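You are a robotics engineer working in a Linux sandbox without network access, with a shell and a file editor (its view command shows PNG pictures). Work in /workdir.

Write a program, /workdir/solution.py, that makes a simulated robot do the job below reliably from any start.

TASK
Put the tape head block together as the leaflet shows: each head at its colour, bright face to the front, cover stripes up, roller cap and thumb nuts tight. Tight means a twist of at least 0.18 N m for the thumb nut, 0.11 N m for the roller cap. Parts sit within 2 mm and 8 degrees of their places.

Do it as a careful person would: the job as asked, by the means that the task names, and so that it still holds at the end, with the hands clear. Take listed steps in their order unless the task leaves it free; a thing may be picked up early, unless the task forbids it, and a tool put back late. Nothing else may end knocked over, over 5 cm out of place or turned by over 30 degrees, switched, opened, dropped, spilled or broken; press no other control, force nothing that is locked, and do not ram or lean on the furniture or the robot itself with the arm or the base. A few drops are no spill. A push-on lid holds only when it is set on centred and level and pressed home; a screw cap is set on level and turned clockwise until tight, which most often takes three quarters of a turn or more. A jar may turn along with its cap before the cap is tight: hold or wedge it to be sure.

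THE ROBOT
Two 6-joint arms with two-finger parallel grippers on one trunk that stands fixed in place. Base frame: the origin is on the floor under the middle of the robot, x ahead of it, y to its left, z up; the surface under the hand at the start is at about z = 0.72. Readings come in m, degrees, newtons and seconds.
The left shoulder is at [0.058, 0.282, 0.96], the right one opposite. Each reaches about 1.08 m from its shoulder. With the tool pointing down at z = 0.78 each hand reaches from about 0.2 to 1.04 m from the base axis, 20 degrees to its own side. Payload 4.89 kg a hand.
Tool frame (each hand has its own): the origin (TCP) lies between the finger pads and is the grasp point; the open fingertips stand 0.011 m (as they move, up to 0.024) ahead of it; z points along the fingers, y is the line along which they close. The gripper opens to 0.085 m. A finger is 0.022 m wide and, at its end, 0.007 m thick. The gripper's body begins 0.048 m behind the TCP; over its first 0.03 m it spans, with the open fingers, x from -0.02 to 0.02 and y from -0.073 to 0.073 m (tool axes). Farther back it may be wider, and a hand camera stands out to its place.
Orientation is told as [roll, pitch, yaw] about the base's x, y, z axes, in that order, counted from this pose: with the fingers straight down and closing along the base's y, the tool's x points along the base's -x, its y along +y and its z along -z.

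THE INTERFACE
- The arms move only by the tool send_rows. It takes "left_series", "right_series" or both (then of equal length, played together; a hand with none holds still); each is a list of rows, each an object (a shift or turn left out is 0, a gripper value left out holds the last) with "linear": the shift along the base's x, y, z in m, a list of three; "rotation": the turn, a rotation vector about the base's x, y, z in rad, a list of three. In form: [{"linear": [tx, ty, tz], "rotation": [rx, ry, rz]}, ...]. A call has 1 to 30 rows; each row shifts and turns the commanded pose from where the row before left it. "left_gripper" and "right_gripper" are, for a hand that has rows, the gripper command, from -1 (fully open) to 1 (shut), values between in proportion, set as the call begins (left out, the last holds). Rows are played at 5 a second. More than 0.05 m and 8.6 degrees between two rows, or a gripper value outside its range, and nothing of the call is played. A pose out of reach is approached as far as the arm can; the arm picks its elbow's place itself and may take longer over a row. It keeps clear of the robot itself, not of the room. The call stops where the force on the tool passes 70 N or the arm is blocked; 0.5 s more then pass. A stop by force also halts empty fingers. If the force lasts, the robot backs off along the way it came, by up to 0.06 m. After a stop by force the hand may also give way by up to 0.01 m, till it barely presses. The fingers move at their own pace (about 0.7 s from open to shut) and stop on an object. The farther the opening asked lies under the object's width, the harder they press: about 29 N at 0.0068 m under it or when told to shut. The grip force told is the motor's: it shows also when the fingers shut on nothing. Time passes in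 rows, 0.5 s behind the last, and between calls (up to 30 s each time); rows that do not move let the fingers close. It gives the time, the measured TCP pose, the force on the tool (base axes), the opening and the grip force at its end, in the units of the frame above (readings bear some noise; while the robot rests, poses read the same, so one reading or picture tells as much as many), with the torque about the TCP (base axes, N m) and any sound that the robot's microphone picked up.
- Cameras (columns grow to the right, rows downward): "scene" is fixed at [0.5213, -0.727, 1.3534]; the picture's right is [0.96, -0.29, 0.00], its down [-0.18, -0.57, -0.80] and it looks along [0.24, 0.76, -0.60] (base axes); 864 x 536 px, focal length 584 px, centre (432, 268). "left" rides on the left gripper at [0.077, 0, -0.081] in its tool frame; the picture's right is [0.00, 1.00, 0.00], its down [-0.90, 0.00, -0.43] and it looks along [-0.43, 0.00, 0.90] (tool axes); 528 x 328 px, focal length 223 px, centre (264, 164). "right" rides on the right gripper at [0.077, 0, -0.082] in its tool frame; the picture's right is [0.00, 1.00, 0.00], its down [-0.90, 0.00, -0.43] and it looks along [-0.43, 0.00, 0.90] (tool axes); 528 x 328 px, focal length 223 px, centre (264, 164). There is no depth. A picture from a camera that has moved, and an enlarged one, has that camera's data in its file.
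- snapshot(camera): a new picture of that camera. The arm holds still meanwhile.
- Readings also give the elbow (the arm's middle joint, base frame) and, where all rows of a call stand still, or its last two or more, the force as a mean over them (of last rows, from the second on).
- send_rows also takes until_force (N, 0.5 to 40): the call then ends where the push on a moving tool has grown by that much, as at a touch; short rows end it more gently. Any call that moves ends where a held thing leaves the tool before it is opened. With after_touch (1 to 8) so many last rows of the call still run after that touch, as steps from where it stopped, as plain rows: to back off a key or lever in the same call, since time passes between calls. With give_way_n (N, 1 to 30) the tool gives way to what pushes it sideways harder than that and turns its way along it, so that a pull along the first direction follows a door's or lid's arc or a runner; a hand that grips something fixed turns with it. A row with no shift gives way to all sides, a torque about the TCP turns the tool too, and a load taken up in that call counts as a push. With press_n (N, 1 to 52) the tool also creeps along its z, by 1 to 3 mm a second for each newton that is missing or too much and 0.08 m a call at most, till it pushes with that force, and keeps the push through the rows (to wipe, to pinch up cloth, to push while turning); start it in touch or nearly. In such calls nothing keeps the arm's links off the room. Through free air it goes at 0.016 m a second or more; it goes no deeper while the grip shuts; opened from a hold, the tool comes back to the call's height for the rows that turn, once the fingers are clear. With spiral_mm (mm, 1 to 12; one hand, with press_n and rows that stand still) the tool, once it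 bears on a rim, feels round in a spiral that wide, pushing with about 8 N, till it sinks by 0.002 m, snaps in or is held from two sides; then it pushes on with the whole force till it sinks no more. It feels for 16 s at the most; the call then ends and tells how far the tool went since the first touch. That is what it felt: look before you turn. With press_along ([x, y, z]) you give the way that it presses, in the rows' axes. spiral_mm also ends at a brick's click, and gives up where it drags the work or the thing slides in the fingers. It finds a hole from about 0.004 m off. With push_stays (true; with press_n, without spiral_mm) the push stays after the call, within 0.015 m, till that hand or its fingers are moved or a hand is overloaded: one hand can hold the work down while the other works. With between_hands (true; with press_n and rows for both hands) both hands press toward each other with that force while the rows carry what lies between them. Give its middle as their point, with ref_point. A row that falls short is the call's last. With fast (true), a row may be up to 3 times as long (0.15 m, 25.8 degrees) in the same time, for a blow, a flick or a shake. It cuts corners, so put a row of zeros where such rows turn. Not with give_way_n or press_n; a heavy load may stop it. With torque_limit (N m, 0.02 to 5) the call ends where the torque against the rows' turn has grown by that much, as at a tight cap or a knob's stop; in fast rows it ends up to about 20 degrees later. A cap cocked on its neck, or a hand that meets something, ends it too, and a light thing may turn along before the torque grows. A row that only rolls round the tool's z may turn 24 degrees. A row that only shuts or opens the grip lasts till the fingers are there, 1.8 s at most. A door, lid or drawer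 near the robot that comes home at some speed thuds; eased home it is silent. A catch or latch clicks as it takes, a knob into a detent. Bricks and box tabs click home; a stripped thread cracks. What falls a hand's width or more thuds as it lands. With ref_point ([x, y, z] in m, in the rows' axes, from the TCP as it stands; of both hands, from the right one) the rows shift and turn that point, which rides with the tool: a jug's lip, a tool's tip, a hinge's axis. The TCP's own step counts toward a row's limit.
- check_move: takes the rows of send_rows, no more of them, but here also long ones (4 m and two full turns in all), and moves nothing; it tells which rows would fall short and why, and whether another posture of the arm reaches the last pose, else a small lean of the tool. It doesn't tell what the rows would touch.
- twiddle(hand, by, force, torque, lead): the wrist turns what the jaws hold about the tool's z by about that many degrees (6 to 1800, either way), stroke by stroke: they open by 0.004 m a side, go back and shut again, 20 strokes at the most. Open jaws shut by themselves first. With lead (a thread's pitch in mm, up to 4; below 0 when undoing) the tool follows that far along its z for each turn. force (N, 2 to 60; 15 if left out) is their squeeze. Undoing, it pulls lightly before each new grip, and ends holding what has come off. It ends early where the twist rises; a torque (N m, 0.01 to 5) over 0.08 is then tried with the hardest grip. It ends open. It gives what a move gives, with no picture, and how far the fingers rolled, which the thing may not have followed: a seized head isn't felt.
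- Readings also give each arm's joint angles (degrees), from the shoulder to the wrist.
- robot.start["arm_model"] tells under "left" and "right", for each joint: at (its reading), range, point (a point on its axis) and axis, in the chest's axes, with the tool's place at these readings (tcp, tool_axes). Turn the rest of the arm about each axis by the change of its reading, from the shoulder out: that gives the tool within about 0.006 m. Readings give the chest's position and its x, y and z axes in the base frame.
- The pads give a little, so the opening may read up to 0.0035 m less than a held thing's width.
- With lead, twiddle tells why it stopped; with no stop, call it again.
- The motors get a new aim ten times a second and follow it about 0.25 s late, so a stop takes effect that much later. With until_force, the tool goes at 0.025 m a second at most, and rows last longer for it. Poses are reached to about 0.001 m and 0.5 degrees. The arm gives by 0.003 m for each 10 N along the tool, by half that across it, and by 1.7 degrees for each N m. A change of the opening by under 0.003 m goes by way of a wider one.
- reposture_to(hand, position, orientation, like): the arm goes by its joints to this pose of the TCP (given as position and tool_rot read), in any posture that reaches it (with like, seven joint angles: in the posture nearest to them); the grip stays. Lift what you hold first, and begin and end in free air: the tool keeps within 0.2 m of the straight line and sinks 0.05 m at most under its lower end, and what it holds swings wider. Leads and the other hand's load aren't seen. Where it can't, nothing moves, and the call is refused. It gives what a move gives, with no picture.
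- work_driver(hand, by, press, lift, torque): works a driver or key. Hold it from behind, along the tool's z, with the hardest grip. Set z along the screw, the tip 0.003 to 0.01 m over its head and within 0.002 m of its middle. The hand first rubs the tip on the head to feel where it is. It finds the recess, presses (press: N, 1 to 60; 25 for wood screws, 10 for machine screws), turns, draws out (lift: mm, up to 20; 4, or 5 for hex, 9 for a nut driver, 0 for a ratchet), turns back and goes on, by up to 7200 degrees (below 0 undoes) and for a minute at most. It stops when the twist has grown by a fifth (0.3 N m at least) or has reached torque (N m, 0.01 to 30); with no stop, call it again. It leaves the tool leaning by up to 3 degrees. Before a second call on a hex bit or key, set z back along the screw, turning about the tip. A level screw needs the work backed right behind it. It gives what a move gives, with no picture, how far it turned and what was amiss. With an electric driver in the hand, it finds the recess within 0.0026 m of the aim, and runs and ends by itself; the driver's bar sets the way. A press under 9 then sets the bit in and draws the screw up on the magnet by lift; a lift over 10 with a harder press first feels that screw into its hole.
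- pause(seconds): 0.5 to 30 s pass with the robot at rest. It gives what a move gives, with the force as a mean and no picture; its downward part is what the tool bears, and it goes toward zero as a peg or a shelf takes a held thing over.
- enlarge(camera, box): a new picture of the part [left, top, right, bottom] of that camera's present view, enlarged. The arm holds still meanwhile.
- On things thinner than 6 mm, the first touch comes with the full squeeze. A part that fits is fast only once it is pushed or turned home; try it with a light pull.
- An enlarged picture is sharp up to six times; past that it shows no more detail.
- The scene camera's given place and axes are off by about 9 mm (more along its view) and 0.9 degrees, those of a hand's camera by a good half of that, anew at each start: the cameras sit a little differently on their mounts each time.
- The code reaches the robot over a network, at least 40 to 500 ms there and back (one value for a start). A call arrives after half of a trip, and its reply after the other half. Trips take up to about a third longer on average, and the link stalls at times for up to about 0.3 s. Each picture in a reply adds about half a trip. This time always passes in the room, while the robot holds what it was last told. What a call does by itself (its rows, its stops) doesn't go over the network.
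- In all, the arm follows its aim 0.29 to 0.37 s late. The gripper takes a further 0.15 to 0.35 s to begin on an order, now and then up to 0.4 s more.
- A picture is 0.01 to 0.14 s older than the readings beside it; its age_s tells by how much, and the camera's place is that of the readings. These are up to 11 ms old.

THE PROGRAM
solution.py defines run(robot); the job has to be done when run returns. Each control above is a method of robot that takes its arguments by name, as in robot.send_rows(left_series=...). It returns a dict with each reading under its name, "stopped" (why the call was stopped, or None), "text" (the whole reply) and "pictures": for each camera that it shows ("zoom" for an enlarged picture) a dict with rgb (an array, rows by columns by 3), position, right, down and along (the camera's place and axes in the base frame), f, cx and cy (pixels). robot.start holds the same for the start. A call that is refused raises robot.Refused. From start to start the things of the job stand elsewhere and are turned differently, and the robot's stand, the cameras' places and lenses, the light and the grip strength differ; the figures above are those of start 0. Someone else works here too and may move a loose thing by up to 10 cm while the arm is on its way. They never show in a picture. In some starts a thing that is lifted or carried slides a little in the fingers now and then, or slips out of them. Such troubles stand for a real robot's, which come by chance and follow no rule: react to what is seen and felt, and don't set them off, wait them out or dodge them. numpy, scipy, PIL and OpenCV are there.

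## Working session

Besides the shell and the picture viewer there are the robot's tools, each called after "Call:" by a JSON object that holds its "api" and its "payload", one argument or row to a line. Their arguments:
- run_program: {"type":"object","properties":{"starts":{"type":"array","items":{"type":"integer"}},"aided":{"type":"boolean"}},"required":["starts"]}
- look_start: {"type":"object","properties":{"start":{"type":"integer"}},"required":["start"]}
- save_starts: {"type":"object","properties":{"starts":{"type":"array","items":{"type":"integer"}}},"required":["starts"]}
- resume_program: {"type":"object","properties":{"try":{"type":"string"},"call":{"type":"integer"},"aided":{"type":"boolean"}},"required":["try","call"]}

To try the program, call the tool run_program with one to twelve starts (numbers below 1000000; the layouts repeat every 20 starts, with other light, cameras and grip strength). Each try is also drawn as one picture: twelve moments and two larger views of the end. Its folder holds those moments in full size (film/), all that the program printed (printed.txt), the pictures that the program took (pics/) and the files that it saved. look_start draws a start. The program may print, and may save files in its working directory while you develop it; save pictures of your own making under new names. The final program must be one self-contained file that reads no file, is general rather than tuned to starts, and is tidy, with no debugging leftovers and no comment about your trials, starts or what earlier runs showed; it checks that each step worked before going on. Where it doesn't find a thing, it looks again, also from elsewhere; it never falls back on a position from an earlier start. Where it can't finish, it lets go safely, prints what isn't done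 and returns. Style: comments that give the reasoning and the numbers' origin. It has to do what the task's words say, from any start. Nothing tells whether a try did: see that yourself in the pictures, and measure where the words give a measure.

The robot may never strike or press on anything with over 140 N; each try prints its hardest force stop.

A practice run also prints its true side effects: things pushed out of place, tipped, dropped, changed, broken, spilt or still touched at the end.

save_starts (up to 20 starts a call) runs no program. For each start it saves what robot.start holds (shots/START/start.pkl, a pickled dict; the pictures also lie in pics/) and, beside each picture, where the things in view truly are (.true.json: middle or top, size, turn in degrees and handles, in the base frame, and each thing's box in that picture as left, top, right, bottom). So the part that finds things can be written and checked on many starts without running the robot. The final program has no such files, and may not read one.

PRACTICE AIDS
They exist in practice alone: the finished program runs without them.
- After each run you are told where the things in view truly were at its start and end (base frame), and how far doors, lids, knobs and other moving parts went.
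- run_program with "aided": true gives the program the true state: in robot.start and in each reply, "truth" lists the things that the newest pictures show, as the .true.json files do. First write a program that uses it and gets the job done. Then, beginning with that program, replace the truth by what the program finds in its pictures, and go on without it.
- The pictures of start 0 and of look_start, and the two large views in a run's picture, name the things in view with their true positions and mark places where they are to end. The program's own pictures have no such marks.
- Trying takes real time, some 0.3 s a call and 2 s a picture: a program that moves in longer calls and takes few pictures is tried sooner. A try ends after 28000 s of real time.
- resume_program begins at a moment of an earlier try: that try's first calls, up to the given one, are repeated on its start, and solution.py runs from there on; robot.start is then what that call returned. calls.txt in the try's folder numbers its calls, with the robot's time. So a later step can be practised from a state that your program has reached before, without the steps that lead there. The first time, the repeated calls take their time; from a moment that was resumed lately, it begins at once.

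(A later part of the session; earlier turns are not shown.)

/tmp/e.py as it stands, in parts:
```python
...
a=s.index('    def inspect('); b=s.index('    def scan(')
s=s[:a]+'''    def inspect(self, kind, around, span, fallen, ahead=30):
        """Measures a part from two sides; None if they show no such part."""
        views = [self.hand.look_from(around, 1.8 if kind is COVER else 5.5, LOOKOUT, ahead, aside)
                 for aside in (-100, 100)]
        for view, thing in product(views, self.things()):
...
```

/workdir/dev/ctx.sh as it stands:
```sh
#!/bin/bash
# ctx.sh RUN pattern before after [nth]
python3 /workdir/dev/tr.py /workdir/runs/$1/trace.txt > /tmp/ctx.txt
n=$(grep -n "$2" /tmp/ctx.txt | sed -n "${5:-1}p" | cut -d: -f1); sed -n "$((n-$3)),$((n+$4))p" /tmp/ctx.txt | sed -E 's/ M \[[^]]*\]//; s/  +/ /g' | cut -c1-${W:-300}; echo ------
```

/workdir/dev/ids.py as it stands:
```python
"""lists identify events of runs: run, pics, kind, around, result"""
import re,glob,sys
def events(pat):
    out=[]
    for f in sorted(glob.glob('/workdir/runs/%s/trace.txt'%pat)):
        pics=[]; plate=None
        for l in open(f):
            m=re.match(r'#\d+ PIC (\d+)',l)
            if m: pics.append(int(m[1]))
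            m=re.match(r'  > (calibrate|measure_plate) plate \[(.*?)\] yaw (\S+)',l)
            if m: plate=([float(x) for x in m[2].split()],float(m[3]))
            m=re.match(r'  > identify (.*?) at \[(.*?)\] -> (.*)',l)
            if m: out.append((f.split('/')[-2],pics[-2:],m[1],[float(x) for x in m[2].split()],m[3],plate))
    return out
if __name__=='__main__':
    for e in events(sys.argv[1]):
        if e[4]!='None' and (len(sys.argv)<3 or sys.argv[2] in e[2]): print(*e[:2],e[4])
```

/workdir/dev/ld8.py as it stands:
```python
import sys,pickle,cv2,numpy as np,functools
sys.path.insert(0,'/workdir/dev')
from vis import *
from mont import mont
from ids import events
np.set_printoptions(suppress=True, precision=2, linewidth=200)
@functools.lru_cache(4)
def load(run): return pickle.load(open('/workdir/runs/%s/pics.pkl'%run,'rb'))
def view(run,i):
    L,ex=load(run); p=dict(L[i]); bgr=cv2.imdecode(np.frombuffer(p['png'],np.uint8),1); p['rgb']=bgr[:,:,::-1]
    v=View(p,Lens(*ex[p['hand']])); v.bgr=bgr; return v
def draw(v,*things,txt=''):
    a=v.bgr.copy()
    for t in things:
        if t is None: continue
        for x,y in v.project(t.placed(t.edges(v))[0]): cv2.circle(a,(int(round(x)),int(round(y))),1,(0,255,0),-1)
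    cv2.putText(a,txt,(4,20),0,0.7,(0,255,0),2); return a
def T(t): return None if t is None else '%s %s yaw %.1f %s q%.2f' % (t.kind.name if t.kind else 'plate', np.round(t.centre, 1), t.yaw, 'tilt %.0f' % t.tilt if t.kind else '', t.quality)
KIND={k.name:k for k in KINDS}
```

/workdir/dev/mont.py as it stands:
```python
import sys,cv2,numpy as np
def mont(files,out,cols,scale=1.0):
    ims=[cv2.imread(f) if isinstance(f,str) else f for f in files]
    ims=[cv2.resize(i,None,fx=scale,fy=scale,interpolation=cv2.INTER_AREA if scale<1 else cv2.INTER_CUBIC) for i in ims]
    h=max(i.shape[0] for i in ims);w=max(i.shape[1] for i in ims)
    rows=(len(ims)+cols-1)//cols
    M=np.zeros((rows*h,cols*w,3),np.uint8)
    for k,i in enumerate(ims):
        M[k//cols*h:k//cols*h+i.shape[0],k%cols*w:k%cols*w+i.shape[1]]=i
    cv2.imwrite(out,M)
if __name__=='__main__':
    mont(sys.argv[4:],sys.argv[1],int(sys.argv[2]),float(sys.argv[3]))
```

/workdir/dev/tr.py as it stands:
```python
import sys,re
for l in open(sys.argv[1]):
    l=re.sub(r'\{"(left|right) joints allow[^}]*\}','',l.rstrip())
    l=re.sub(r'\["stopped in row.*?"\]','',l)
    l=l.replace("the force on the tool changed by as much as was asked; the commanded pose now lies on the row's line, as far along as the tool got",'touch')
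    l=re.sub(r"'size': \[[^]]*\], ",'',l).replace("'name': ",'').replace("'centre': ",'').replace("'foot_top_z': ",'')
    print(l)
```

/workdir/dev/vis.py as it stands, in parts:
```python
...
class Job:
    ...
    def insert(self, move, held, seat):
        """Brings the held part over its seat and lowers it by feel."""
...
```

Call:
{"api": "run_program", "payload": {
  "starts": [207,302,304,305,306,311,315,318,319,307,308,313]
}}

```text
start 207: the program ran to its end; ended at 1207 s after 435 calls; force stops 0; side effects: none; picture: runs/013_start207/film.png
truly, at the start (base frame, m): head plate middle [0.721, 0.076, 0.758], turned -177.0 degrees; erase head middle [0.785, 0.235, 0.743], turned -86.0 degrees; record head middle [0.775, 0.374, 0.743], turned -86.0 degrees; playback head middle [0.768, 0.306, 0.743], turned 142.0 degrees; guide roller middle [0.7, 0.369, 0.741], turned -86.0 degrees; spacer pillar middle [0.602, -0.063, 0.736], turned 60.0 degrees; guide roller middle [0.705, 0.304, 0.741], turned -86.0 degrees; spacer pillar middle [0.702, -0.24, 0.746], turned -99.0 degrees; pinch roller middle [0.71, 0.231, 0.739], turned -86.0 degrees; head cover middle [0.771, -0.326, 0.744], turned -91.0 degrees; thumb nut middle [0.658, -0.284, 0.737], turned -91.0 degrees; thumb nut middle [0.656, -0.354, 0.737], turned -91.0 degrees; roller cap middle [0.693, -0.393, 0.737], turned -94.0 degrees; head parts board middle [0.74, 0.302, 0.725], turned -86.0 degrees; yellow jack plug middle [0.858, 0.339, 0.727], turned 180.0 degrees; yellow jack plug middle [0.893, 0.339, 0.727], turned 180.0 degrees
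truly, at the end (base frame, m): head plate middle [0.721, 0.076, 0.758], turned -177.0 degrees; erase head middle [0.767, 0.061, 0.761], turned -176.0 degrees; record head middle [0.722, 0.057, 0.761], turned -177.0 degrees; playback head middle [0.676, 0.055, 0.761], turned -176.0 degrees; guide roller middle [0.592, 0.09, 0.762], turned -101.0 degrees; spacer pillar middle [0.81, 0.062, 0.764], turned 75.0 degrees; guide roller middle [0.847, 0.105, 0.762], turned -92.0 degrees; pinch roller middle [0.661, 0.115, 0.76], turned -145.0 degrees; head cover middle [0.723, 0.058, 0.782], turned 3.0 degrees; thumb nut middle [0.81, 0.063, 0.792], turned -78.0 degrees; thumb nut middle [0.634, 0.053, 0.792], turned -78.0 degrees; roller cap middle [0.66, 0.115, 0.777], turned -44.0 degrees; head parts board middle [0.713, -0.325, 0.731], turned -91.0 degrees; head parts board middle [0.74, 0.302, 0.725], turned -86.0 degrees
playback head: the part is no longer where it was
spacer pillar: the fingers met something on the way down
The tape head block is complete.

start 302: the program ran to its end; ended at 1334 s after 409 calls; force stops 0; side effects: none; picture: runs/013_start302/film.png
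truly, at the start (base frame, m): head plate middle [0.689, 0.131, 0.758], turned -90.0 degrees; erase head middle [0.804, 0.395, 0.743], turned 100.0 degrees; record head middle [0.821, 0.523, 0.743], turned -91.0 degrees; playback head middle [0.82, 0.453, 0.743], turned -91.0 degrees; guide roller middle [0.745, 0.524, 0.741], turned -91.0 degrees; spacer pillar middle [0.78, -0.313, 0.736], turned -116.0 degrees; guide roller middle [0.745, 0.459, 0.741], turned -91.0 degrees; spacer pillar middle [0.916, -0.056, 0.736], turned -55.0 degrees; pinch roller middle [0.744, 0.386, 0.739], turned -91.0 degrees; head cover middle [0.827, -0.166, 0.744], turned -92.0 degrees; thumb nut middle [0.696, -0.128, 0.737], turned -128.0 degrees; thumb nut middle [0.697, -0.208, 0.737], turned 74.0 degrees; roller cap middle [0.764, -0.233, 0.737], turned -92.0 degrees; head parts board middle [0.78, 0.453, 0.725], turned -91.0 degrees; head parts board middle [0.771, -0.164, 0.731], turned -92.0 degrees; yellow jack plug middle [0.908, 0.489, 0.727], turned 180.0 degrees
truly, at the end (base frame, m): head plate middle [0.689, 0.131, 0.758], turned -90.0 degrees; erase head middle [0.706, 0.177, 0.761], turned -89.0 degrees; record head middle [0.707, 0.131, 0.761], turned -90.0 degrees; playback head middle [0.707, 0.085, 0.761], turned -90.0 degrees; guide roller middle [0.667, 0.003, 0.762], turned -115.0 degrees; guide roller middle [0.666, 0.259, 0.762], turned -101.0 degrees; spacer pillar middle [0.707, 0.219, 0.764], turned -6.0 degrees; pinch roller middle [0.646, 0.073, 0.76], turned -119.0 degrees; head cover middle [0.707, 0.131, 0.782], turned -90.0 degrees; thumb nut middle [0.707, 0.219, 0.792], turned -133.0 degrees; thumb nut middle [0.707, 0.043, 0.792], turned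 59.0 degrees; roller cap middle [0.646, 0.073, 0.777], turned -65.0 degrees; head parts board middle [0.78, 0.453, 0.725], turned -91.0 degrees
spacer pillar: the part has shifted in the fingers
The tape head block is complete.

start 304: the program ran to its end; ended at 2210 s after 700 calls; force stops 0; side effects: none; picture: runs/013_start304/film.png
truly, at the start (base frame, m): head plate middle [0.769, 0.085, 0.758], turned 140.0 degrees; erase head middle [0.866, 0.34, 0.743], turned -89.0 degrees; record head middle [0.864, 0.48, 0.743], turned -89.0 degrees; playback head middle [0.865, 0.41, 0.743], turned -89.0 degrees; guide roller middle [0.799, 0.466, 0.741], turned -123.0 degrees; spacer pillar middle [0.945, -0.196, 0.736], turned -133.0 degrees; guide roller middle [0.79, 0.414, 0.741], turned -89.0 degrees; spacer pillar middle [0.724, -0.316, 0.736], turned 65.0 degrees; pinch roller middle [0.791, 0.341, 0.739], turned -89.0 degrees; head cover middle [0.894, -0.21, 0.744], turned -90.0 degrees; thumb nut middle [0.786, -0.184, 0.737], turned -47.0 degrees; thumb nut middle [0.78, -0.24, 0.737], turned -90.0 degrees; roller cap middle [0.833, -0.28, 0.737], turned -90.0 degrees; head parts board middle [0.825, 0.409, 0.725], turned -89.0 degrees
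truly, at the end (base frame, m): head plate middle [0.769, 0.084, 0.758], turned 140.0 degrees; erase head middle [0.793, 0.041, 0.761], turned 140.0 degrees; record head middle [0.757, 0.071, 0.761], turned 140.0 degrees; playback head middle [0.722, 0.1, 0.761], turned 140.0 degrees; guide roller middle [0.685, 0.183, 0.762], turned -167.0 degrees; spacer pillar middle [0.824, 0.014, 0.764], turned -139.0 degrees; guide roller middle [0.88, 0.019, 0.762], turned -119.0 degrees; spacer pillar middle [0.689, 0.127, 0.764], turned 66.0 degrees; pinch roller middle [0.751, 0.154, 0.76], turned -59.0 degrees; head cover middle [0.756, 0.071, 0.782], turned -40.0 degrees; thumb nut middle [0.824, 0.014, 0.792], turned -84.0 degrees; thumb nut middle [0.689, 0.127, 0.792], turned -91.0 degrees; roller cap middle [0.752, 0.155, 0.777], turned -41.0 degrees
truly, parts that move: brown shipping carton back wall turns from 90 (shut) to 0 (open) degrees: 178 at the start, 178 to 178 on the way, 178 at the end
erase head: the part has shifted in the fingers
head cover: the part has shifted in the fingers
head cover: the fingers met something on the way down
head cover: the fingers met something on the way down
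head cover: the fingers closed to 0 mm instead of 42
head cover: the part is no longer where it was
head cover: the fingers met something on the way down
head cover: the fingers closed to 0 mm instead of 42
head cover: the fingers closed to 0 mm instead of 42
The tape head block is complete.

start 305: the program ran to its end; ended at 1265 s after 515 calls; force stops 0; side effects: none; picture: runs/013_start305/film.png
truly, at the start (base frame, m): head plate middle [0.766, -0.113, 0.758], turned 11.0 degrees; erase head middle [0.91, 0.163, 0.743], turned -96.0 degrees; record head middle [0.91, 0.306, 0.743], turned 85.0 degrees; playback head middle [0.909, 0.246, 0.743], turned 176.0 degrees; guide roller middle [0.864, 0.323, 0.741], turned -161.0 degrees; spacer pillar middle [1.008, -0.413, 0.736], turned -147.0 degrees; guide roller middle [0.843, 0.246, 0.741], turned -96.0 degrees; spacer pillar middle [0.841, -0.504, 0.728], turned -3.0 degrees; pinch roller middle [0.836, 0.173, 0.739], turned -96.0 degrees; head cover middle [0.924, -0.363, 0.744], turned -90.0 degrees; thumb nut middle [0.811, -0.303, 0.737], turned 150.0 degrees; thumb nut middle [0.814, -0.409, 0.737], turned -94.0 degrees; roller cap middle [0.863, -0.433, 0.737], turned -90.0 degrees; head parts board middle [0.868, -0.363, 0.731], turned -90.0 degrees; head parts board middle [0.877, 0.237, 0.725], turned -96.0 degrees
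truly, at the end (base frame, m): head plate middle [0.767, -0.112, 0.758], turned 11.0 degrees; erase head middle [0.718, -0.103, 0.761], turned 10.0 degrees; record head middle [0.764, -0.095, 0.761], turned 11.0 degrees; playback head middle [0.808, -0.086, 0.761], turned 11.0 degrees; guide roller middle [0.896, -0.11, 0.762], turned 167.0 degrees; spacer pillar middle [0.85, -0.078, 0.764], turned -117.0 degrees; guide roller middle [0.645, -0.158, 0.762], turned -89.0 degrees; spacer pillar middle [0.676, -0.111, 0.764], turned 90.0 degrees; pinch roller middle [0.831, -0.144, 0.76], turned -138.0 degrees; head cover middle [0.764, -0.095, 0.782], turned 11.0 degrees; thumb nut middle [0.677, -0.111, 0.792], turned 145.0 degrees; thumb nut middle [0.85, -0.078, 0.792], turned -83.0 degrees; roller cap middle [0.831, -0.144, 0.777], turned -50.0 degrees
spacer pillar: the part has slipped out of the fingers
The tape head block is complete.

start 306: the program ran to its end; ended at 1056 s after 390 calls; force stops 0; side effects: none; picture: runs/013_start306/film.png
truly, at the start (base frame, m): head plate middle [0.727, 0.041, 0.758], turned 173.0 degrees; erase head middle [0.754, 0.203, 0.743], turned -54.0 degrees; record head middle [0.755, 0.339, 0.743], turned -118.0 degrees; playback head middle [0.771, 0.287, 0.743], turned -94.0 degrees; guide roller middle [0.7, 0.362, 0.741], turned -94.0 degrees; spacer pillar middle [0.629, -0.1, 0.736], turned 61.0 degrees; guide roller middle [0.696, 0.297, 0.741], turned -94.0 degrees; spacer pillar middle [0.645, -0.431, 0.736], turned -60.0 degrees; pinch roller middle [0.691, 0.224, 0.739], turned -94.0 degrees; head cover middle [0.794, -0.31, 0.744], turned -90.0 degrees; thumb nut middle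 [0.661, -0.265, 0.737], turned 74.0 degrees; thumb nut middle [0.68, -0.34, 0.737], turned -90.0 degrees; roller cap middle [0.733, -0.38, 0.737], turned -90.0 degrees; head parts board middle [0.731, 0.29, 0.725], turned -94.0 degrees; head parts board middle [0.738, -0.31, 0.731], turned -90.0 degrees; yellow jack plug middle [0.858, 0.339, 0.727], turned 180.0 degrees
truly, at the end (base frame, m): head plate middle [0.727, 0.04, 0.758], turned 173.0 degrees; erase head middle [0.771, 0.017, 0.761], turned 173.0 degrees; record head middle [0.725, 0.023, 0.761], turned 173.0 degrees; playback head middle [0.679, 0.029, 0.761], turned 173.0 degrees; guide roller middle [0.603, 0.078, 0.762], turned -104.0 degrees; spacer pillar middle [0.812, 0.012, 0.764], turned 60.0 degrees; guide roller middle [0.857, 0.046, 0.762], turned -109.0 degrees; spacer pillar middle [0.637, 0.034, 0.764], turned -15.0 degrees; pinch roller middle [0.675, 0.09, 0.76], turned -169.0 degrees; head cover middle [0.724, 0.022, 0.782], turned -7.0 degrees; thumb nut middle [0.812, 0.012, 0.792], turned 58.0 degrees; thumb nut middle [0.637, 0.034, 0.792], turned -84.0 degrees; roller cap middle [0.675, 0.09, 0.777], turned -51.0 degrees; head parts board middle [0.738, -0.31, 0.731], turned -90.0 degrees; head parts board middle [0.731, 0.29, 0.725], turned -94.0 degrees
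The tape head block is complete.

start 311: the program ran to its end; ended at 1381 s after 479 calls; force stops 0; side effects: none; picture: runs/013_start311/film.png
truly, at the start (base frame, m): head plate middle [0.759, -0.126, 0.758], turned -178.0 degrees; erase head middle [0.817, 0.196, 0.743], turned -92.0 degrees; record head middle [0.823, 0.336, 0.743], turned -92.0 degrees; playback head middle [0.828, 0.254, 0.743], turned 50.0 degrees; guide roller middle [0.748, 0.339, 0.741], turned -92.0 degrees; spacer pillar middle [0.658, -0.322, 0.736], turned -29.0 degrees; guide roller middle [0.745, 0.274, 0.741], turned -92.0 degrees; spacer pillar middle [0.702, -0.256, 0.746], turned 124.0 degrees; pinch roller middle [0.748, 0.186, 0.739], turned -147.0 degrees; head cover middle [0.834, -0.368, 0.744], turned -93.0 degrees; thumb nut middle [0.724, -0.34, 0.737], turned 169.0 degrees; thumb nut middle [0.718, -0.392, 0.737], turned -93.0 degrees; roller cap middle [0.769, -0.435, 0.737], turned -93.0 degrees; head parts board middle [0.78, 0.268, 0.725], turned -92.0 degrees; head parts board middle [0.778, -0.365, 0.731], turned -93.0 degrees; yellow jack plug middle [0.908, 0.289, 0.727], turned 180.0 degrees
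truly, at the end (base frame, m): head plate middle [0.759, -0.126, 0.758], turned -178.0 degrees; erase head middle [0.805, -0.143, 0.761], turned -178.0 degrees; record head middle [0.76, -0.145, 0.761], turned -178.0 degrees; playback head middle [0.713, -0.145, 0.761], turned -177.0 degrees; guide roller middle [0.631, -0.108, 0.762], turned -123.0 degrees; spacer pillar middle [0.671, -0.147, 0.764], turned -13.0 degrees; guide roller middle [0.886, -0.1, 0.762], turned -140.0 degrees; spacer pillar middle [0.848, -0.141, 0.764], turned 140.0 degrees; pinch roller middle [0.699, -0.085, 0.76], turned 167.0 degrees; head cover middle [0.759, -0.144, 0.782], turned 1.0 degrees; thumb nut middle [0.847, -0.141, 0.792], turned 161.0 degrees; thumb nut middle [0.671, -0.147, 0.792], turned -97.0 degrees; roller cap middle [0.699, -0.085, 0.777], turned -59.0 degrees; head parts board middle [0.778, -0.365, 0.731], turned -93.0 degrees
erase head: the part has slipped out of the fingers
record head: the part has slipped out of the fingers
The tape head block is complete.

start 315: the program ran to its end; ended at 1110 s after 400 calls; force stops 0; side effects: none; picture: runs/013_start315/film.png
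truly, at the start (base frame, m): head plate middle [0.747, 0.058, 0.758], turned -170.0 degrees; erase head middle [0.768, 0.215, 0.743], turned -88.0 degrees; record head middle [0.767, 0.373, 0.743], turned -89.0 degrees; playback head middle [0.766, 0.285, 0.743], turned -88.0 degrees; guide roller middle [0.688, 0.351, 0.741], turned -88.0 degrees; spacer pillar middle [0.853, -0.287, 0.736], turned 127.0 degrees; guide roller middle [0.69, 0.287, 0.741], turned -88.0 degrees; spacer pillar middle [0.636, -0.089, 0.736], turned 4.0 degrees; pinch roller middle [0.693, 0.214, 0.739], turned -88.0 degrees; head cover middle [0.779, -0.316, 0.744], turned -99.0 degrees; thumb nut middle [0.672, -0.259, 0.737], turned -99.0 degrees; thumb nut middle [0.661, -0.329, 0.737], turned -99.0 degrees; roller cap middle [0.703, -0.358, 0.737], turned 121.0 degrees; head parts board middle [0.723, -0.308, 0.731], turned -99.0 degrees; head parts board middle [0.725, 0.283, 0.725], turned -88.0 degrees; yellow jack plug middle [0.858, 0.339, 0.727], turned 180.0 degrees
truly, at the end (base frame, m): head plate middle [0.747, 0.058, 0.758], turned -170.0 degrees; erase head middle [0.795, 0.048, 0.761], turned -170.0 degrees; record head middle [0.751, 0.04, 0.761], turned -170.0 degrees; playback head middle [0.705, 0.032, 0.761], turned -171.0 degrees; guide roller middle [0.617, 0.058, 0.762], turned -103.0 degrees; spacer pillar middle [0.663, 0.025, 0.764], turned 157.0 degrees; guide roller middle [0.869, 0.102, 0.762], turned -88.0 degrees; spacer pillar middle [0.837, 0.055, 0.764], turned 19.0 degrees; pinch roller middle [0.682, 0.09, 0.76], turned -147.0 degrees; head cover middle [0.75, 0.041, 0.782], turned -170.0 degrees; thumb nut middle [0.837, 0.056, 0.792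], turned -78.0 degrees; thumb nut middle [0.664, 0.025, 0.792], turned -93.0 degrees; roller cap middle [0.683, 0.09, 0.777], turned 161.0 degrees; head parts board middle [0.723, -0.308, 0.731], turned -99.0 degrees; head parts board middle [0.725, 0.283, 0.725], turned -88.0 degrees
The tape head block is complete.

start 318: the program ran to its end; ended at 1263 s after 449 calls; force stops 0; side effects: none; picture: runs/013_start318/film.png
truly, at the start (base frame, m): head plate middle [0.756, 0.003, 0.758], turned -170.0 degrees; erase head middle [0.915, 0.165, 0.743], turned -98.0 degrees; record head middle [0.926, 0.316, 0.743], turned 109.0 degrees; playback head middle [0.924, 0.234, 0.743], turned -98.0 degrees; guide roller middle [0.881, 0.325, 0.741], turned -146.0 degrees; spacer pillar middle [1.004, -0.061, 0.736], turned 157.0 degrees; guide roller middle [0.85, 0.249, 0.741], turned -98.0 degrees; spacer pillar middle [0.995, -0.151, 0.736], turned -37.0 degrees; pinch roller middle [0.84, 0.177, 0.739], turned -98.0 degrees; head cover middle [0.938, -0.37, 0.744], turned -97.0 degrees; thumb nut middle [0.812, -0.328, 0.737], turned -107.0 degrees; thumb nut middle [0.821, -0.385, 0.737], turned -97.0 degrees; roller cap middle [0.869, -0.432, 0.737], turned -97.0 degrees; head parts board middle [0.883, -0.363, 0.731], turned -97.0 degrees; head parts board middle [0.884, 0.24, 0.725], turned -98.0 degrees
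truly, at the end (base frame, m): head plate middle [0.756, 0.003, 0.758], turned -170.0 degrees; erase head middle [0.804, -0.006, 0.761], turned -170.0 degrees; record head middle [0.759, -0.014, 0.761], turned -170.0 degrees; playback head middle [0.713, -0.022, 0.761], turned -170.0 degrees; guide roller middle [0.626, 0.002, 0.762], turned 179.0 degrees; spacer pillar middle [0.846, 0.002, 0.764], turned 157.0 degrees; guide roller middle [0.878, 0.048, 0.762], turned -98.0 degrees; pinch roller middle [0.691, 0.035, 0.76], turned -141.0 degrees; head cover middle [0.76, -0.015, 0.782], turned -170.0 degrees; thumb nut middle [0.846, 0.001, 0.792], turned -122.0 degrees; thumb nut middle [0.673, -0.03, 0.792], turned -93.0 degrees; roller cap middle [0.691, 0.035, 0.777], turned -48.0 degrees
spacer pillar: the part has shifted in the fingers
spacer pillar: the part has shifted in the fingers
The tape head block is complete.

start 319: the program ran to its end; ended at 1329 s after 505 calls; force stops 0; side effects: none; picture: runs/013_start319/film.png
truly, at the start (base frame, m): head plate middle [0.73, 0.104, 0.758], turned -170.0 degrees; erase head middle [0.875, 0.313, 0.743], turned 54.0 degrees; record head middle [0.875, 0.452, 0.743], turned -153.0 degrees; playback head middle [0.884, 0.393, 0.743], turned -90.0 degrees; guide roller middle [0.809, 0.464, 0.741], turned -90.0 degrees; spacer pillar middle [0.721, -0.297, 0.736], turned -101.0 degrees; guide roller middle [0.793, 0.398, 0.741], turned 31.0 degrees; spacer pillar middle [0.956, -0.073, 0.736], turned -84.0 degrees; pinch roller middle [0.809, 0.326, 0.739], turned -90.0 degrees; head cover middle [0.896, -0.215, 0.744], turned -91.0 degrees; thumb nut middle [0.782, -0.174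, 0.737], turned -91.0 degrees; thumb nut middle [0.782, -0.244, 0.737], turned -91.0 degrees; roller cap middle [0.834, -0.284, 0.737], turned -91.0 degrees; head parts board middle [0.844, 0.393, 0.725], turned -90.0 degrees; head parts board middle [0.84, -0.214, 0.731], turned -91.0 degrees
truly, at the end (base frame, m): head plate middle [0.73, 0.104, 0.758], turned -170.0 degrees; erase head middle [0.778, 0.094, 0.761], turned -170.0 degrees; record head middle [0.733, 0.086, 0.761], turned -170.0 degrees; playback head middle [0.688, 0.078, 0.761], turned -170.0 degrees; guide roller middle [0.601, 0.103, 0.762], turned -121.0 degrees; spacer pillar middle [0.647, 0.072, 0.764], turned -76.0 degrees; guide roller middle [0.852, 0.148, 0.762], turned 16.0 degrees; spacer pillar middle [0.82, 0.102, 0.764], turned -73.0 degrees; pinch roller middle [0.666, 0.136, 0.76], turned -151.0 degrees; head cover middle [0.733, 0.086, 0.782], turned -170.0 degrees; thumb nut middle [0.82, 0.102, 0.792], turned -98.0 degrees; thumb nut middle [0.647, 0.071, 0.792], turned -69.0 degrees; roller cap middle [0.666, 0.136, 0.777], turned -53.0 degrees
record head: the part has shifted in the fingers
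The tape head block is complete.

start 307: the program ran to its end; ended at 1150 s after 457 calls; force stops 0; side effects: none; picture: runs/013_start307/film.png
truly, at the start (base frame, m): head plate middle [0.721, 0.076, 0.758], turned -177.0 degrees; erase head middle [0.785, 0.235, 0.743], turned -86.0 degrees; record head middle [0.775, 0.374, 0.743], turned -86.0 degrees; playback head middle [0.768, 0.306, 0.743], turned 142.0 degrees; guide roller middle [0.7, 0.369, 0.741], turned -86.0 degrees; spacer pillar middle [0.602, -0.063, 0.736], turned 60.0 degrees; guide roller middle [0.705, 0.304, 0.741], turned -86.0 degrees; spacer pillar middle [0.702, -0.24, 0.746], turned -99.0 degrees; pinch roller middle [0.71, 0.231, 0.739], turned -86.0 degrees; head cover middle [0.771, -0.326, 0.744], turned -91.0 degrees; thumb nut middle [0.658, -0.284, 0.737], turned -91.0 degrees; thumb nut middle [0.656, -0.354, 0.737], turned -91.0 degrees; roller cap middle [0.693, -0.393, 0.737], turned -94.0 degrees; head parts board middle [0.715, -0.325, 0.731], turned -91.0 degrees; head parts board middle [0.74, 0.302, 0.725], turned -86.0 degrees; yellow jack plug middle [0.858, 0.339, 0.727], turned 180.0 degrees
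truly, at the end (base frame, m): head plate middle [0.721, 0.076, 0.758], turned -177.0 degrees; erase head middle [0.768, 0.061, 0.761], turned -177.0 degrees; record head middle [0.722, 0.059, 0.761], turned -177.0 degrees; playback head middle [0.676, 0.055, 0.761], turned -177.0 degrees; guide roller middle [0.592, 0.091, 0.762], turned -117.0 degrees; spacer pillar middle [0.81, 0.063, 0.764], turned 75.0 degrees; guide roller middle [0.847, 0.105, 0.762], turned -86.0 degrees; spacer pillar middle [0.634, 0.053, 0.764], turned -142.0 degrees; pinch roller middle [0.66, 0.116, 0.76], turned -145.0 degrees; head cover middle [0.721, 0.058, 0.782], turned 4.0 degrees; thumb nut middle [0.81, 0.063, 0.792], turned -147.0 degrees; thumb nut middle [0.634, 0.053, 0.792], turned -79.0 degrees; roller cap middle [0.66, 0.116, 0.777], turned -85.0 degrees; head parts board middle [0.715, -0.325, 0.731], turned -91.0 degrees; head parts board middle [0.74, 0.302, 0.725], turned -86.0 degrees
spacer pillar: the fingers met something on the way down
thumb nut: the part is no longer where it was
thumb nut: the fingers met something on the way down
The tape head block is complete.

start 308: the program ran to its end; ended at 1497 s after 822 calls; force stops 0; side effects: none; picture: runs/013_start308/film.png
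truly, at the start (base frame, m): head plate middle [0.758, -0.04, 0.758], turned -139.0 degrees; erase head middle [0.926, 0.173, 0.743], turned -163.0 degrees; record head middle [0.897, 0.324, 0.743], turned -136.0 degrees; playback head middle [0.92, 0.259, 0.743], turned -85.0 degrees; guide roller middle [0.84, 0.322, 0.741], turned -85.0 degrees; spacer pillar middle [0.99, -0.038, 0.736], turned -143.0 degrees; guide roller middle [0.845, 0.258, 0.741], turned -85.0 degrees; spacer pillar middle [0.81, -0.473, 0.736], turned -60.0 degrees; pinch roller middle [0.851, 0.185, 0.739], turned -85.0 degrees; head cover middle [0.929, -0.357, 0.744], turned -94.0 degrees; thumb nut middle [0.819, -0.308, 0.737], turned -94.0 degrees; thumb nut middle [0.813, -0.378, 0.737], turned -94.0 degrees; roller cap middle [0.861, -0.412, 0.737], turned -99.0 degrees; head parts board middle [0.874, -0.352, 0.731], turned -94.0 degrees
truly, at the end (base frame, m): head plate middle [0.758, -0.04, 0.758], turned -139.0 degrees; erase head middle [0.804, -0.023, 0.761], turned -140.0 degrees; record head middle [0.77, -0.054, 0.761], turned -139.0 degrees; playback head middle [0.734, -0.084, 0.761], turned -139.0 degrees; guide roller middle [0.646, -0.107, 0.762], turned -110.0 degrees; spacer pillar middle [0.836, 0.003, 0.764], turned -151.0 degrees; guide roller middle [0.841, 0.06, 0.762], turned -120.0 degrees; spacer pillar middle [0.81, -0.473, 0.736], turned -60.0 degrees; pinch roller middle [0.685, -0.045, 0.76], turned -114.0 degrees; head cover middle [0.929, -0.357, 0.744], turned -94.0 degrees; thumb nut middle [0.819, -0.308, 0.737], turned -94.0 degrees; thumb nut middle [0.813, -0.378, 0.737], turned -94.0 degrees; roller cap middle [0.686, -0.045, 0.777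], turned -64.0 degrees
record head: the part has slipped out of the fingers
spacer pillar: the part has shifted in the fingers
spacer pillar: the fingers met something on the way down
spacer pillar: the fingers met something on the way down
spacer pillar: the fingers met something on the way down
spacer pillar: the fingers met something on the way down
spacer pillar: the fingers met something on the way down
spacer pillar: the fingers met something on the way down
spacer pillar: the fingers met something on the way down
spacer pillar: the fingers met something on the way down
spacer pillar: the fingers met something on the way down
spacer pillar: the fingers met something on the way down
spacer pillar: the fingers met something on the way down
spacer pillar: the fingers met something on the way down
spacer pillar: the fingers met something on the way down
spacer pillar: the fingers met something on the way down
Stopped: the spacer pillar does not go into its seat.
Not done: spacer pillar, head cover, thumb nut, thumb nut

start 313: the program ran to its end; ended at 1250 s after 449 calls; force stops 0; side effects: none; picture: runs/013_start313/film.png
truly, at the start (base frame, m): head plate middle [0.723, 0.048, 0.758], turned -63.0 degrees; erase head middle [0.814, 0.289, 0.743], turned -133.0 degrees; record head middle [0.832, 0.416, 0.743], turned -90.0 degrees; playback head middle [0.83, 0.359, 0.743], turned 83.0 degrees; guide roller middle [0.757, 0.416, 0.741], turned -90.0 degrees; spacer pillar middle [0.682, -0.164, 0.736], turned 42.0 degrees; guide roller middle [0.757, 0.351, 0.741], turned -90.0 degrees; spacer pillar middle [0.786, -0.396, 0.736], turned -144.0 degrees; pinch roller middle [0.756, 0.278, 0.739], turned -90.0 degrees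; head cover middle [0.844, -0.26, 0.744], turned -90.0 degrees; thumb nut middle [0.73, -0.22, 0.737], turned -90.0 degrees; thumb nut middle [0.73, -0.276, 0.737], turned 99.0 degrees; roller cap middle [0.783, -0.33, 0.737], turned -90.0 degrees; head parts board middle [0.792, 0.346, 0.725], turned -90.0 degrees; head parts board middle [0.788, -0.26, 0.731], turned -90.0 degrees; yellow jack plug middle [0.908, 0.389, 0.727], turned 180.0 degrees
truly, at the end (base frame, m): head plate middle [0.723, 0.047, 0.758], turned -63.0 degrees; erase head middle [0.717, 0.096, 0.761], turned -63.0 degrees; record head middle [0.738, 0.055, 0.761], turned -63.0 degrees; playback head middle [0.759, 0.014, 0.761], turned -63.0 degrees; guide roller middle [0.761, -0.076, 0.762], turned -165.0 degrees; guide roller middle [0.645, 0.151, 0.762], turned -105.0 degrees; spacer pillar middle [0.779, -0.022, 0.764], turned 126.0 degrees; pinch roller middle [0.711, -0.024, 0.76], turned -90.0 degrees; head cover middle [0.738, 0.055, 0.782], turned 117.0 degrees; thumb nut middle [0.699, 0.134, 0.792], turned -87.0 degrees; thumb nut middle [0.779, -0.023, 0.792], turned 86.0 degrees; roller cap middle [0.711, -0.024, 0.777], turned -83.0 degrees; head parts board middle [0.792, 0.346, 0.725], turned -90.0 degrees
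record head: the part has slipped out of the fingers
spacer pillar: the fingers met something on the way down
head cover: the part has shifted in the fingers
The tape head block is complete.
```

```bash
cd /workdir; grep -B4 "=====.*met something" runs/013_start308/trace.txt | grep -v "PIC\|^--\|=====\| 3r \|near" | sed -E 's/ M \[[^]]*\]//; s/  +/ /g' | cut -c1-140 | head -30; grep -n "PIC" runs/013_start308/trace.txt | tail -1; W=170 bash dev/ctx.sh 013_start308 "=====.*met something" 8 0
```

```text
#487 R 2r [ 0. 0. -45.6] {'until_force': 5} -> [ 810.3 -473.5 753.8] [-19.7, 0.1, -0.2] F [0.1, -0.5, 0.2] w 26.2/0 t 940.7 STOP stopped in 
 > feel 5 True 2.0
#507 R 2r [ 0. 0. -45.5] {'until_force': 5} -> [ 810. -472.6 753.6] [60.4, -0.1, 0.2] F [-0.7, -0.1, 0.9] w 26.2/1 t 976.0 STOP stopped in r
 > feel 5 True 1.8
#527 R 2r [ 0. 0. -45.4] {'until_force': 5} -> [ 807.3 -468. 756.1] [-69.4, -26.3, -0.1] F [0.2, 0.7, 1.2] w 26.6/0 t 1012.3 STOP stopped in
 > feel 5 True 1.9
#547 R 2r [ 0. 0. -45.1] {'until_force': 5} -> [ 804.1 -474.5 756. ] [14.6, -25.9, 0.2] F [0.1, 0.8, 1.4] w 26.0/0 t 1046.5 STOP stopped in 
 > feel 5 True 2.8
#566 R 4r [ 0.2 0.3 -0.1] -> [ 808.6 -471.4 798.1] [-44.6, -13.0, -0.1] F [0.26, -0.07, 0.13] w 26.5/0 t 1077.9 {"right joints allow a turn 
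#568 R 2r [ 0. 0. -45.4] {'until_force': 5} -> [ 808.4 -471.3 755.5] [-44.3, -13.0, 0.3] F [-0.5, -0.8, 0.9] w 26.5/0 t 1082.1 STOP stopped 
 > feel 5 True 2.8
#588 R 2r [ 0. 0. -45.4] {'until_force': 5} -> [ 810. -472.6 753.7] [60.3, -0.4, 0.0] F [-0.4, 0.4, 0.8] w 26.6/0 t 1116.8 STOP stopped in r
 > feel 5 True 2.9
#607 R 2r [ 0. 0. -45.2] {'until_force': 5} -> [ 810.9 -472.9 753.5] [59.8, 0.2, 0.1] F [-0.3, 0.3, 0.3] w 25.5/0 t 1149.8 STOP stopped in r
 > feel 5 True 2.7
#627 R 1r [ 0. 0. -44.8] {'until_force': 5} -> [ 810.2 -473.7 753.9] [60.1, 0.2, -0.1] F [0.8, 0.7, 1.2] w 26.3/1 t 1184.3 STOP stopped in r
 > feel 5 True 3.1
#646 R 4r [-0.1 -0. 0.6] -> [ 807.2 -471.8 797.8] [-28.2, -13.1, -0.2] F [0.28, -0.12, -0.18] w 26.4/0 t 1215.1 {"right joints allow a turn 
#647 R 2r [ 0. 0. -45.1] {'until_force': 5} -> [ 807. -471.6 755.6] [-28.1, -13.1, -0.2] F [-0.4, 0.1, 0.4] w 26.4/0 t 1217.9 STOP stopped i
 > feel 5 True 2.9
#744 R 2r [ 0. 0. -45.1] {'until_force': 5} -> [ 810.6 -473.4 753.6] [59.9, -0.2, 0.2] F [0.3, 1.1, 1.0] w 26.3/0 t 1359.0 STOP stopped in r
 > feel 5 True 2.8
#763 R 1r [ 0. 0. -44.6] {'until_force': 5} -> [ 809. -473.9 753.8] [60.0, 0.1, -0.1] F [0.2, -0.8, 1.1] w 26.1/0 t 1392.0 STOP stopped in r
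 > feel 5 True 3.0
#782 R 1r [ 0. 0. -44.6] {'until_force': 5} -> [ 810.9 -473. 753.5] [60.2, 0.1, -0.1] F [0.0, 0.7, 1.3] w 26.6/1 t 1425.4 STOP stopped in ro
 > feel 5 True 2.7
#802 R 1r [ 0. 0. -44.8] {'until_force': 5} -> [ 809.4 -473.1 753.5] [59.9, -0.2, 0.2] F [0.1, 0.2, 0.8] w 25.9/0 t 1460.0 STOP stopped in r
 > feel 5 True 2.7
#821 R 2r [ 0. 0. -45.7] {'until_force': 5} -> [ 810.4 -473.1 753.8] [59.8, 0.1, 0.2] F [0.6, -0.8, 0.3] w 25.3/0 t 1493.5 STOP stopped in r
 > feel 5 True 3.0
1065:#820 PIC 408 right [176.0, 122.0, 352.0, 231.0] 
 > holds True spacer pillar d[ 0.34 -0.28 -0.85] q0.88
===== spacer pillar: in place
#484 R 13r [ -27.2 -355.8 -83.2] {'right_gripper': 0.388} -> [ 809. -472.6 789.4] [-15.0, -0.2, 0.2] F [0.42, -0.24, -0.17] w 26.2/0 t 936.2 
#485 PIC 216 right [175.0, 128.0, 351.0, 237.0]
 > near [-0.75 0.35 0. ] yaw -4.8 q0.98
#486 R 3r [ 0.5 -0.7 7.4] -> [ 810.1 -473.5 797.4] [-19.7, 0.1, -0.3] F [0.01, -0.18, 0.19] w 26.2/0 t 937.9 
#487 R 2r [ 0. 0. -45.6] {'until_force': 5} -> [ 810.3 -473.5 753.8] [-19.7, 0.1, -0.2] F [0.1, -0.5, 0.2] w 26.2/0 t 940.7 STOP stopped in row 2 (right hand): touch 
 > feel 5 True 2.0
===== spacer pillar: the fingers met something on the way down
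------
```

```bash
cd /workdir && awk '/pillar: in place/{n++} n>=2' runs/013_start304/trace.txt | grep "=====\|> near\|> in_fingers\|> feel\|identify.*-> head cover" | cut -c1-150 | head -70
```

```text
===== spacer pillar: in place
  > near [ 0.48 -0.06  0.  ] yaw -0.0 q0.87
  > feel 5 False -0.3
  > in_fingers [-0.29 -0.3  16.8 ] q0.73
  > feel 10 False -0.3
  > in_fingers [-1.12 -0.11 16.8 ] q0.33
===== head cover: the part has shifted in the fingers
  > feel 3 True 16.5
  > identify head cover at [580.   0. 722.] -> head cover [579.8  -0.8 723.4] yaw 0.1 tilt 0 q0.90
  > near [ 0.37 -0.25  0.  ] yaw 0.1 q0.74
  > feel 5 True 1.9
===== head cover: the fingers met something on the way down
  > identify head cover at [574.   0. 746.] -> head cover [579.5  -0.5 723.4] yaw 0.1 tilt 0 q0.93
  > near [ 0.61 -0.64  0.  ] yaw 0.1 q0.75
  > feel 5 True 1.6
===== head cover: the fingers met something on the way down
  > identify head cover at [574.  -4. 746.] -> head cover [579.1  -0.8 728.8] yaw 0.2 tilt 0 q0.84
  > near [-0.25  0.94  0.  ] yaw -0.0 q0.47
  > feel 5 False 0.2
===== head cover: the fingers closed to 0 mm instead of 42
  > identify head cover at [579.  -3. 746.] -> head cover [584.4  -0.6 728.5] yaw -179.9 tilt 0 q0.82
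  > near [0.3  0.22 0.  ] yaw 0.0 q0.44
===== head cover: the part is no longer where it was
  > identify head cover at [579.  -0. 746.] -> head cover [585.2  -0.5 723. ] yaw 0.2 tilt 0 q0.89
  > near [ 0.2  -0.76  0.  ] yaw 0.1 q0.75
  > feel 5 True 1.7
===== head cover: the fingers met something on the way down
  > identify head cover at [579.  -1. 746.] -> head cover [584.4  -0.7 728.7] yaw 0.2 tilt 0 q0.83
  > identify head cover at [582.   3. 746.] -> head cover [583.8  -0.6 728.7] yaw 0.0 tilt 0 q0.86
  > identify head cover at [1068.   20.  746.] -> head cover [1073.9   22.5  737. ] yaw 3.6 tilt 145 q0.55
  > identify head cover at [570.   7. 746.] -> head cover [583.6  -0.8 729.3] yaw -180.0 tilt 0 q0.85
  > near [ 0.52 -0.63  0.  ] yaw -0.1 q0.52
  > feel 5 False 0.7
===== head cover: the fingers closed to 0 mm instead of 42
  > identify head cover at [579.  -1. 746.] -> head cover [583.8  -0.8 729. ] yaw -180.0 tilt 0 q0.85
  > identify head cover at [581.   4. 746.] -> head cover [583.5  -1.  729.3] yaw 0.0 tilt 180 q0.77
  > near [ 0.49 -1.29  0.  ] yaw -0.1 q0.56
  > feel 5 False -0.2
===== head cover: the fingers closed to 0 mm instead of 42
  > identify head cover at [586.   4. 746.] -> head cover [588.8  -0.9 724.1] yaw 1.9 tilt 0 q0.95
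  > near [ 0.87 -0.84  0.  ] yaw -0.1 q0.90
  > feel 5 False 1.9
  > in_fingers [-0.61  0.17 20.2 ] q0.70
  > feel 10 False -3.3
  > in_fingers [-0.44  0.2  20.2 ] q0.77
  > feel 4 True 3.1
  > identify head cover at [757.  71. 782.] -> head cover [756.5  70.9 783.6] yaw 50.3 tilt 0 q0.86
===== head cover: in place
  > near [-0.51 -0.56  0.  ] yaw 0.0 q0.88
  > feel 5 False -1.0
  > in_fingers [-0.24 -0.38 18.4 ] q0.91
  > feel 10 False -0.1
  > in_fingers [-0.43 -0.29 18.4 ] q0.82
  > feel 4 True 2.4
===== thumb nut: in place and tight
  > near [-0.43 -0.08  0.  ] yaw 0.0 q0.75
  > feel 5 False -0.8
  > in_fingers [ 0.41 -0.15 18.5 ] q0.93
  > feel 10 False 0.4
  > in_fingers [-0.07 -0.04 18.5 ] q0.81
  > feel 4 True 2.6
===== thumb nut: in place and tight
===== The tape head block is complete.
```

```bash
cd /workdir && grep -B5 "=====.*met something" runs/013_start307/trace.txt | grep "PIC\|feel"; python3 - <<'E'
import sys; sys.path.insert(0,'dev')
from ld8 import *
import re,subprocess
ims=[view('013_start308',216).bgr,view('013_start308',406).bgr]
o=subprocess.getoutput('grep -B5 "=====.*met something" runs/013_start307/trace.txt')
ims+=[view('013_start307',int(i)).bgr for i in re.findall(r'PIC (\d+)',o)]
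ims=[cv2.resize(a,(480,298)) for a in ims][:4]
cv2.imwrite('/tmp/a.png',np.vstack([np.hstack(ims[:2]),np.hstack(ims[2:])]))
E
```

```text
#293 PIC 120 right [175.0, 125.0, 351.0, 234.0] 
  > feel 5 True 2.9
#385 PIC 162 right [177.0, 123.0, 353.0, 232.0] 
  > feel 5 True 7.4
```

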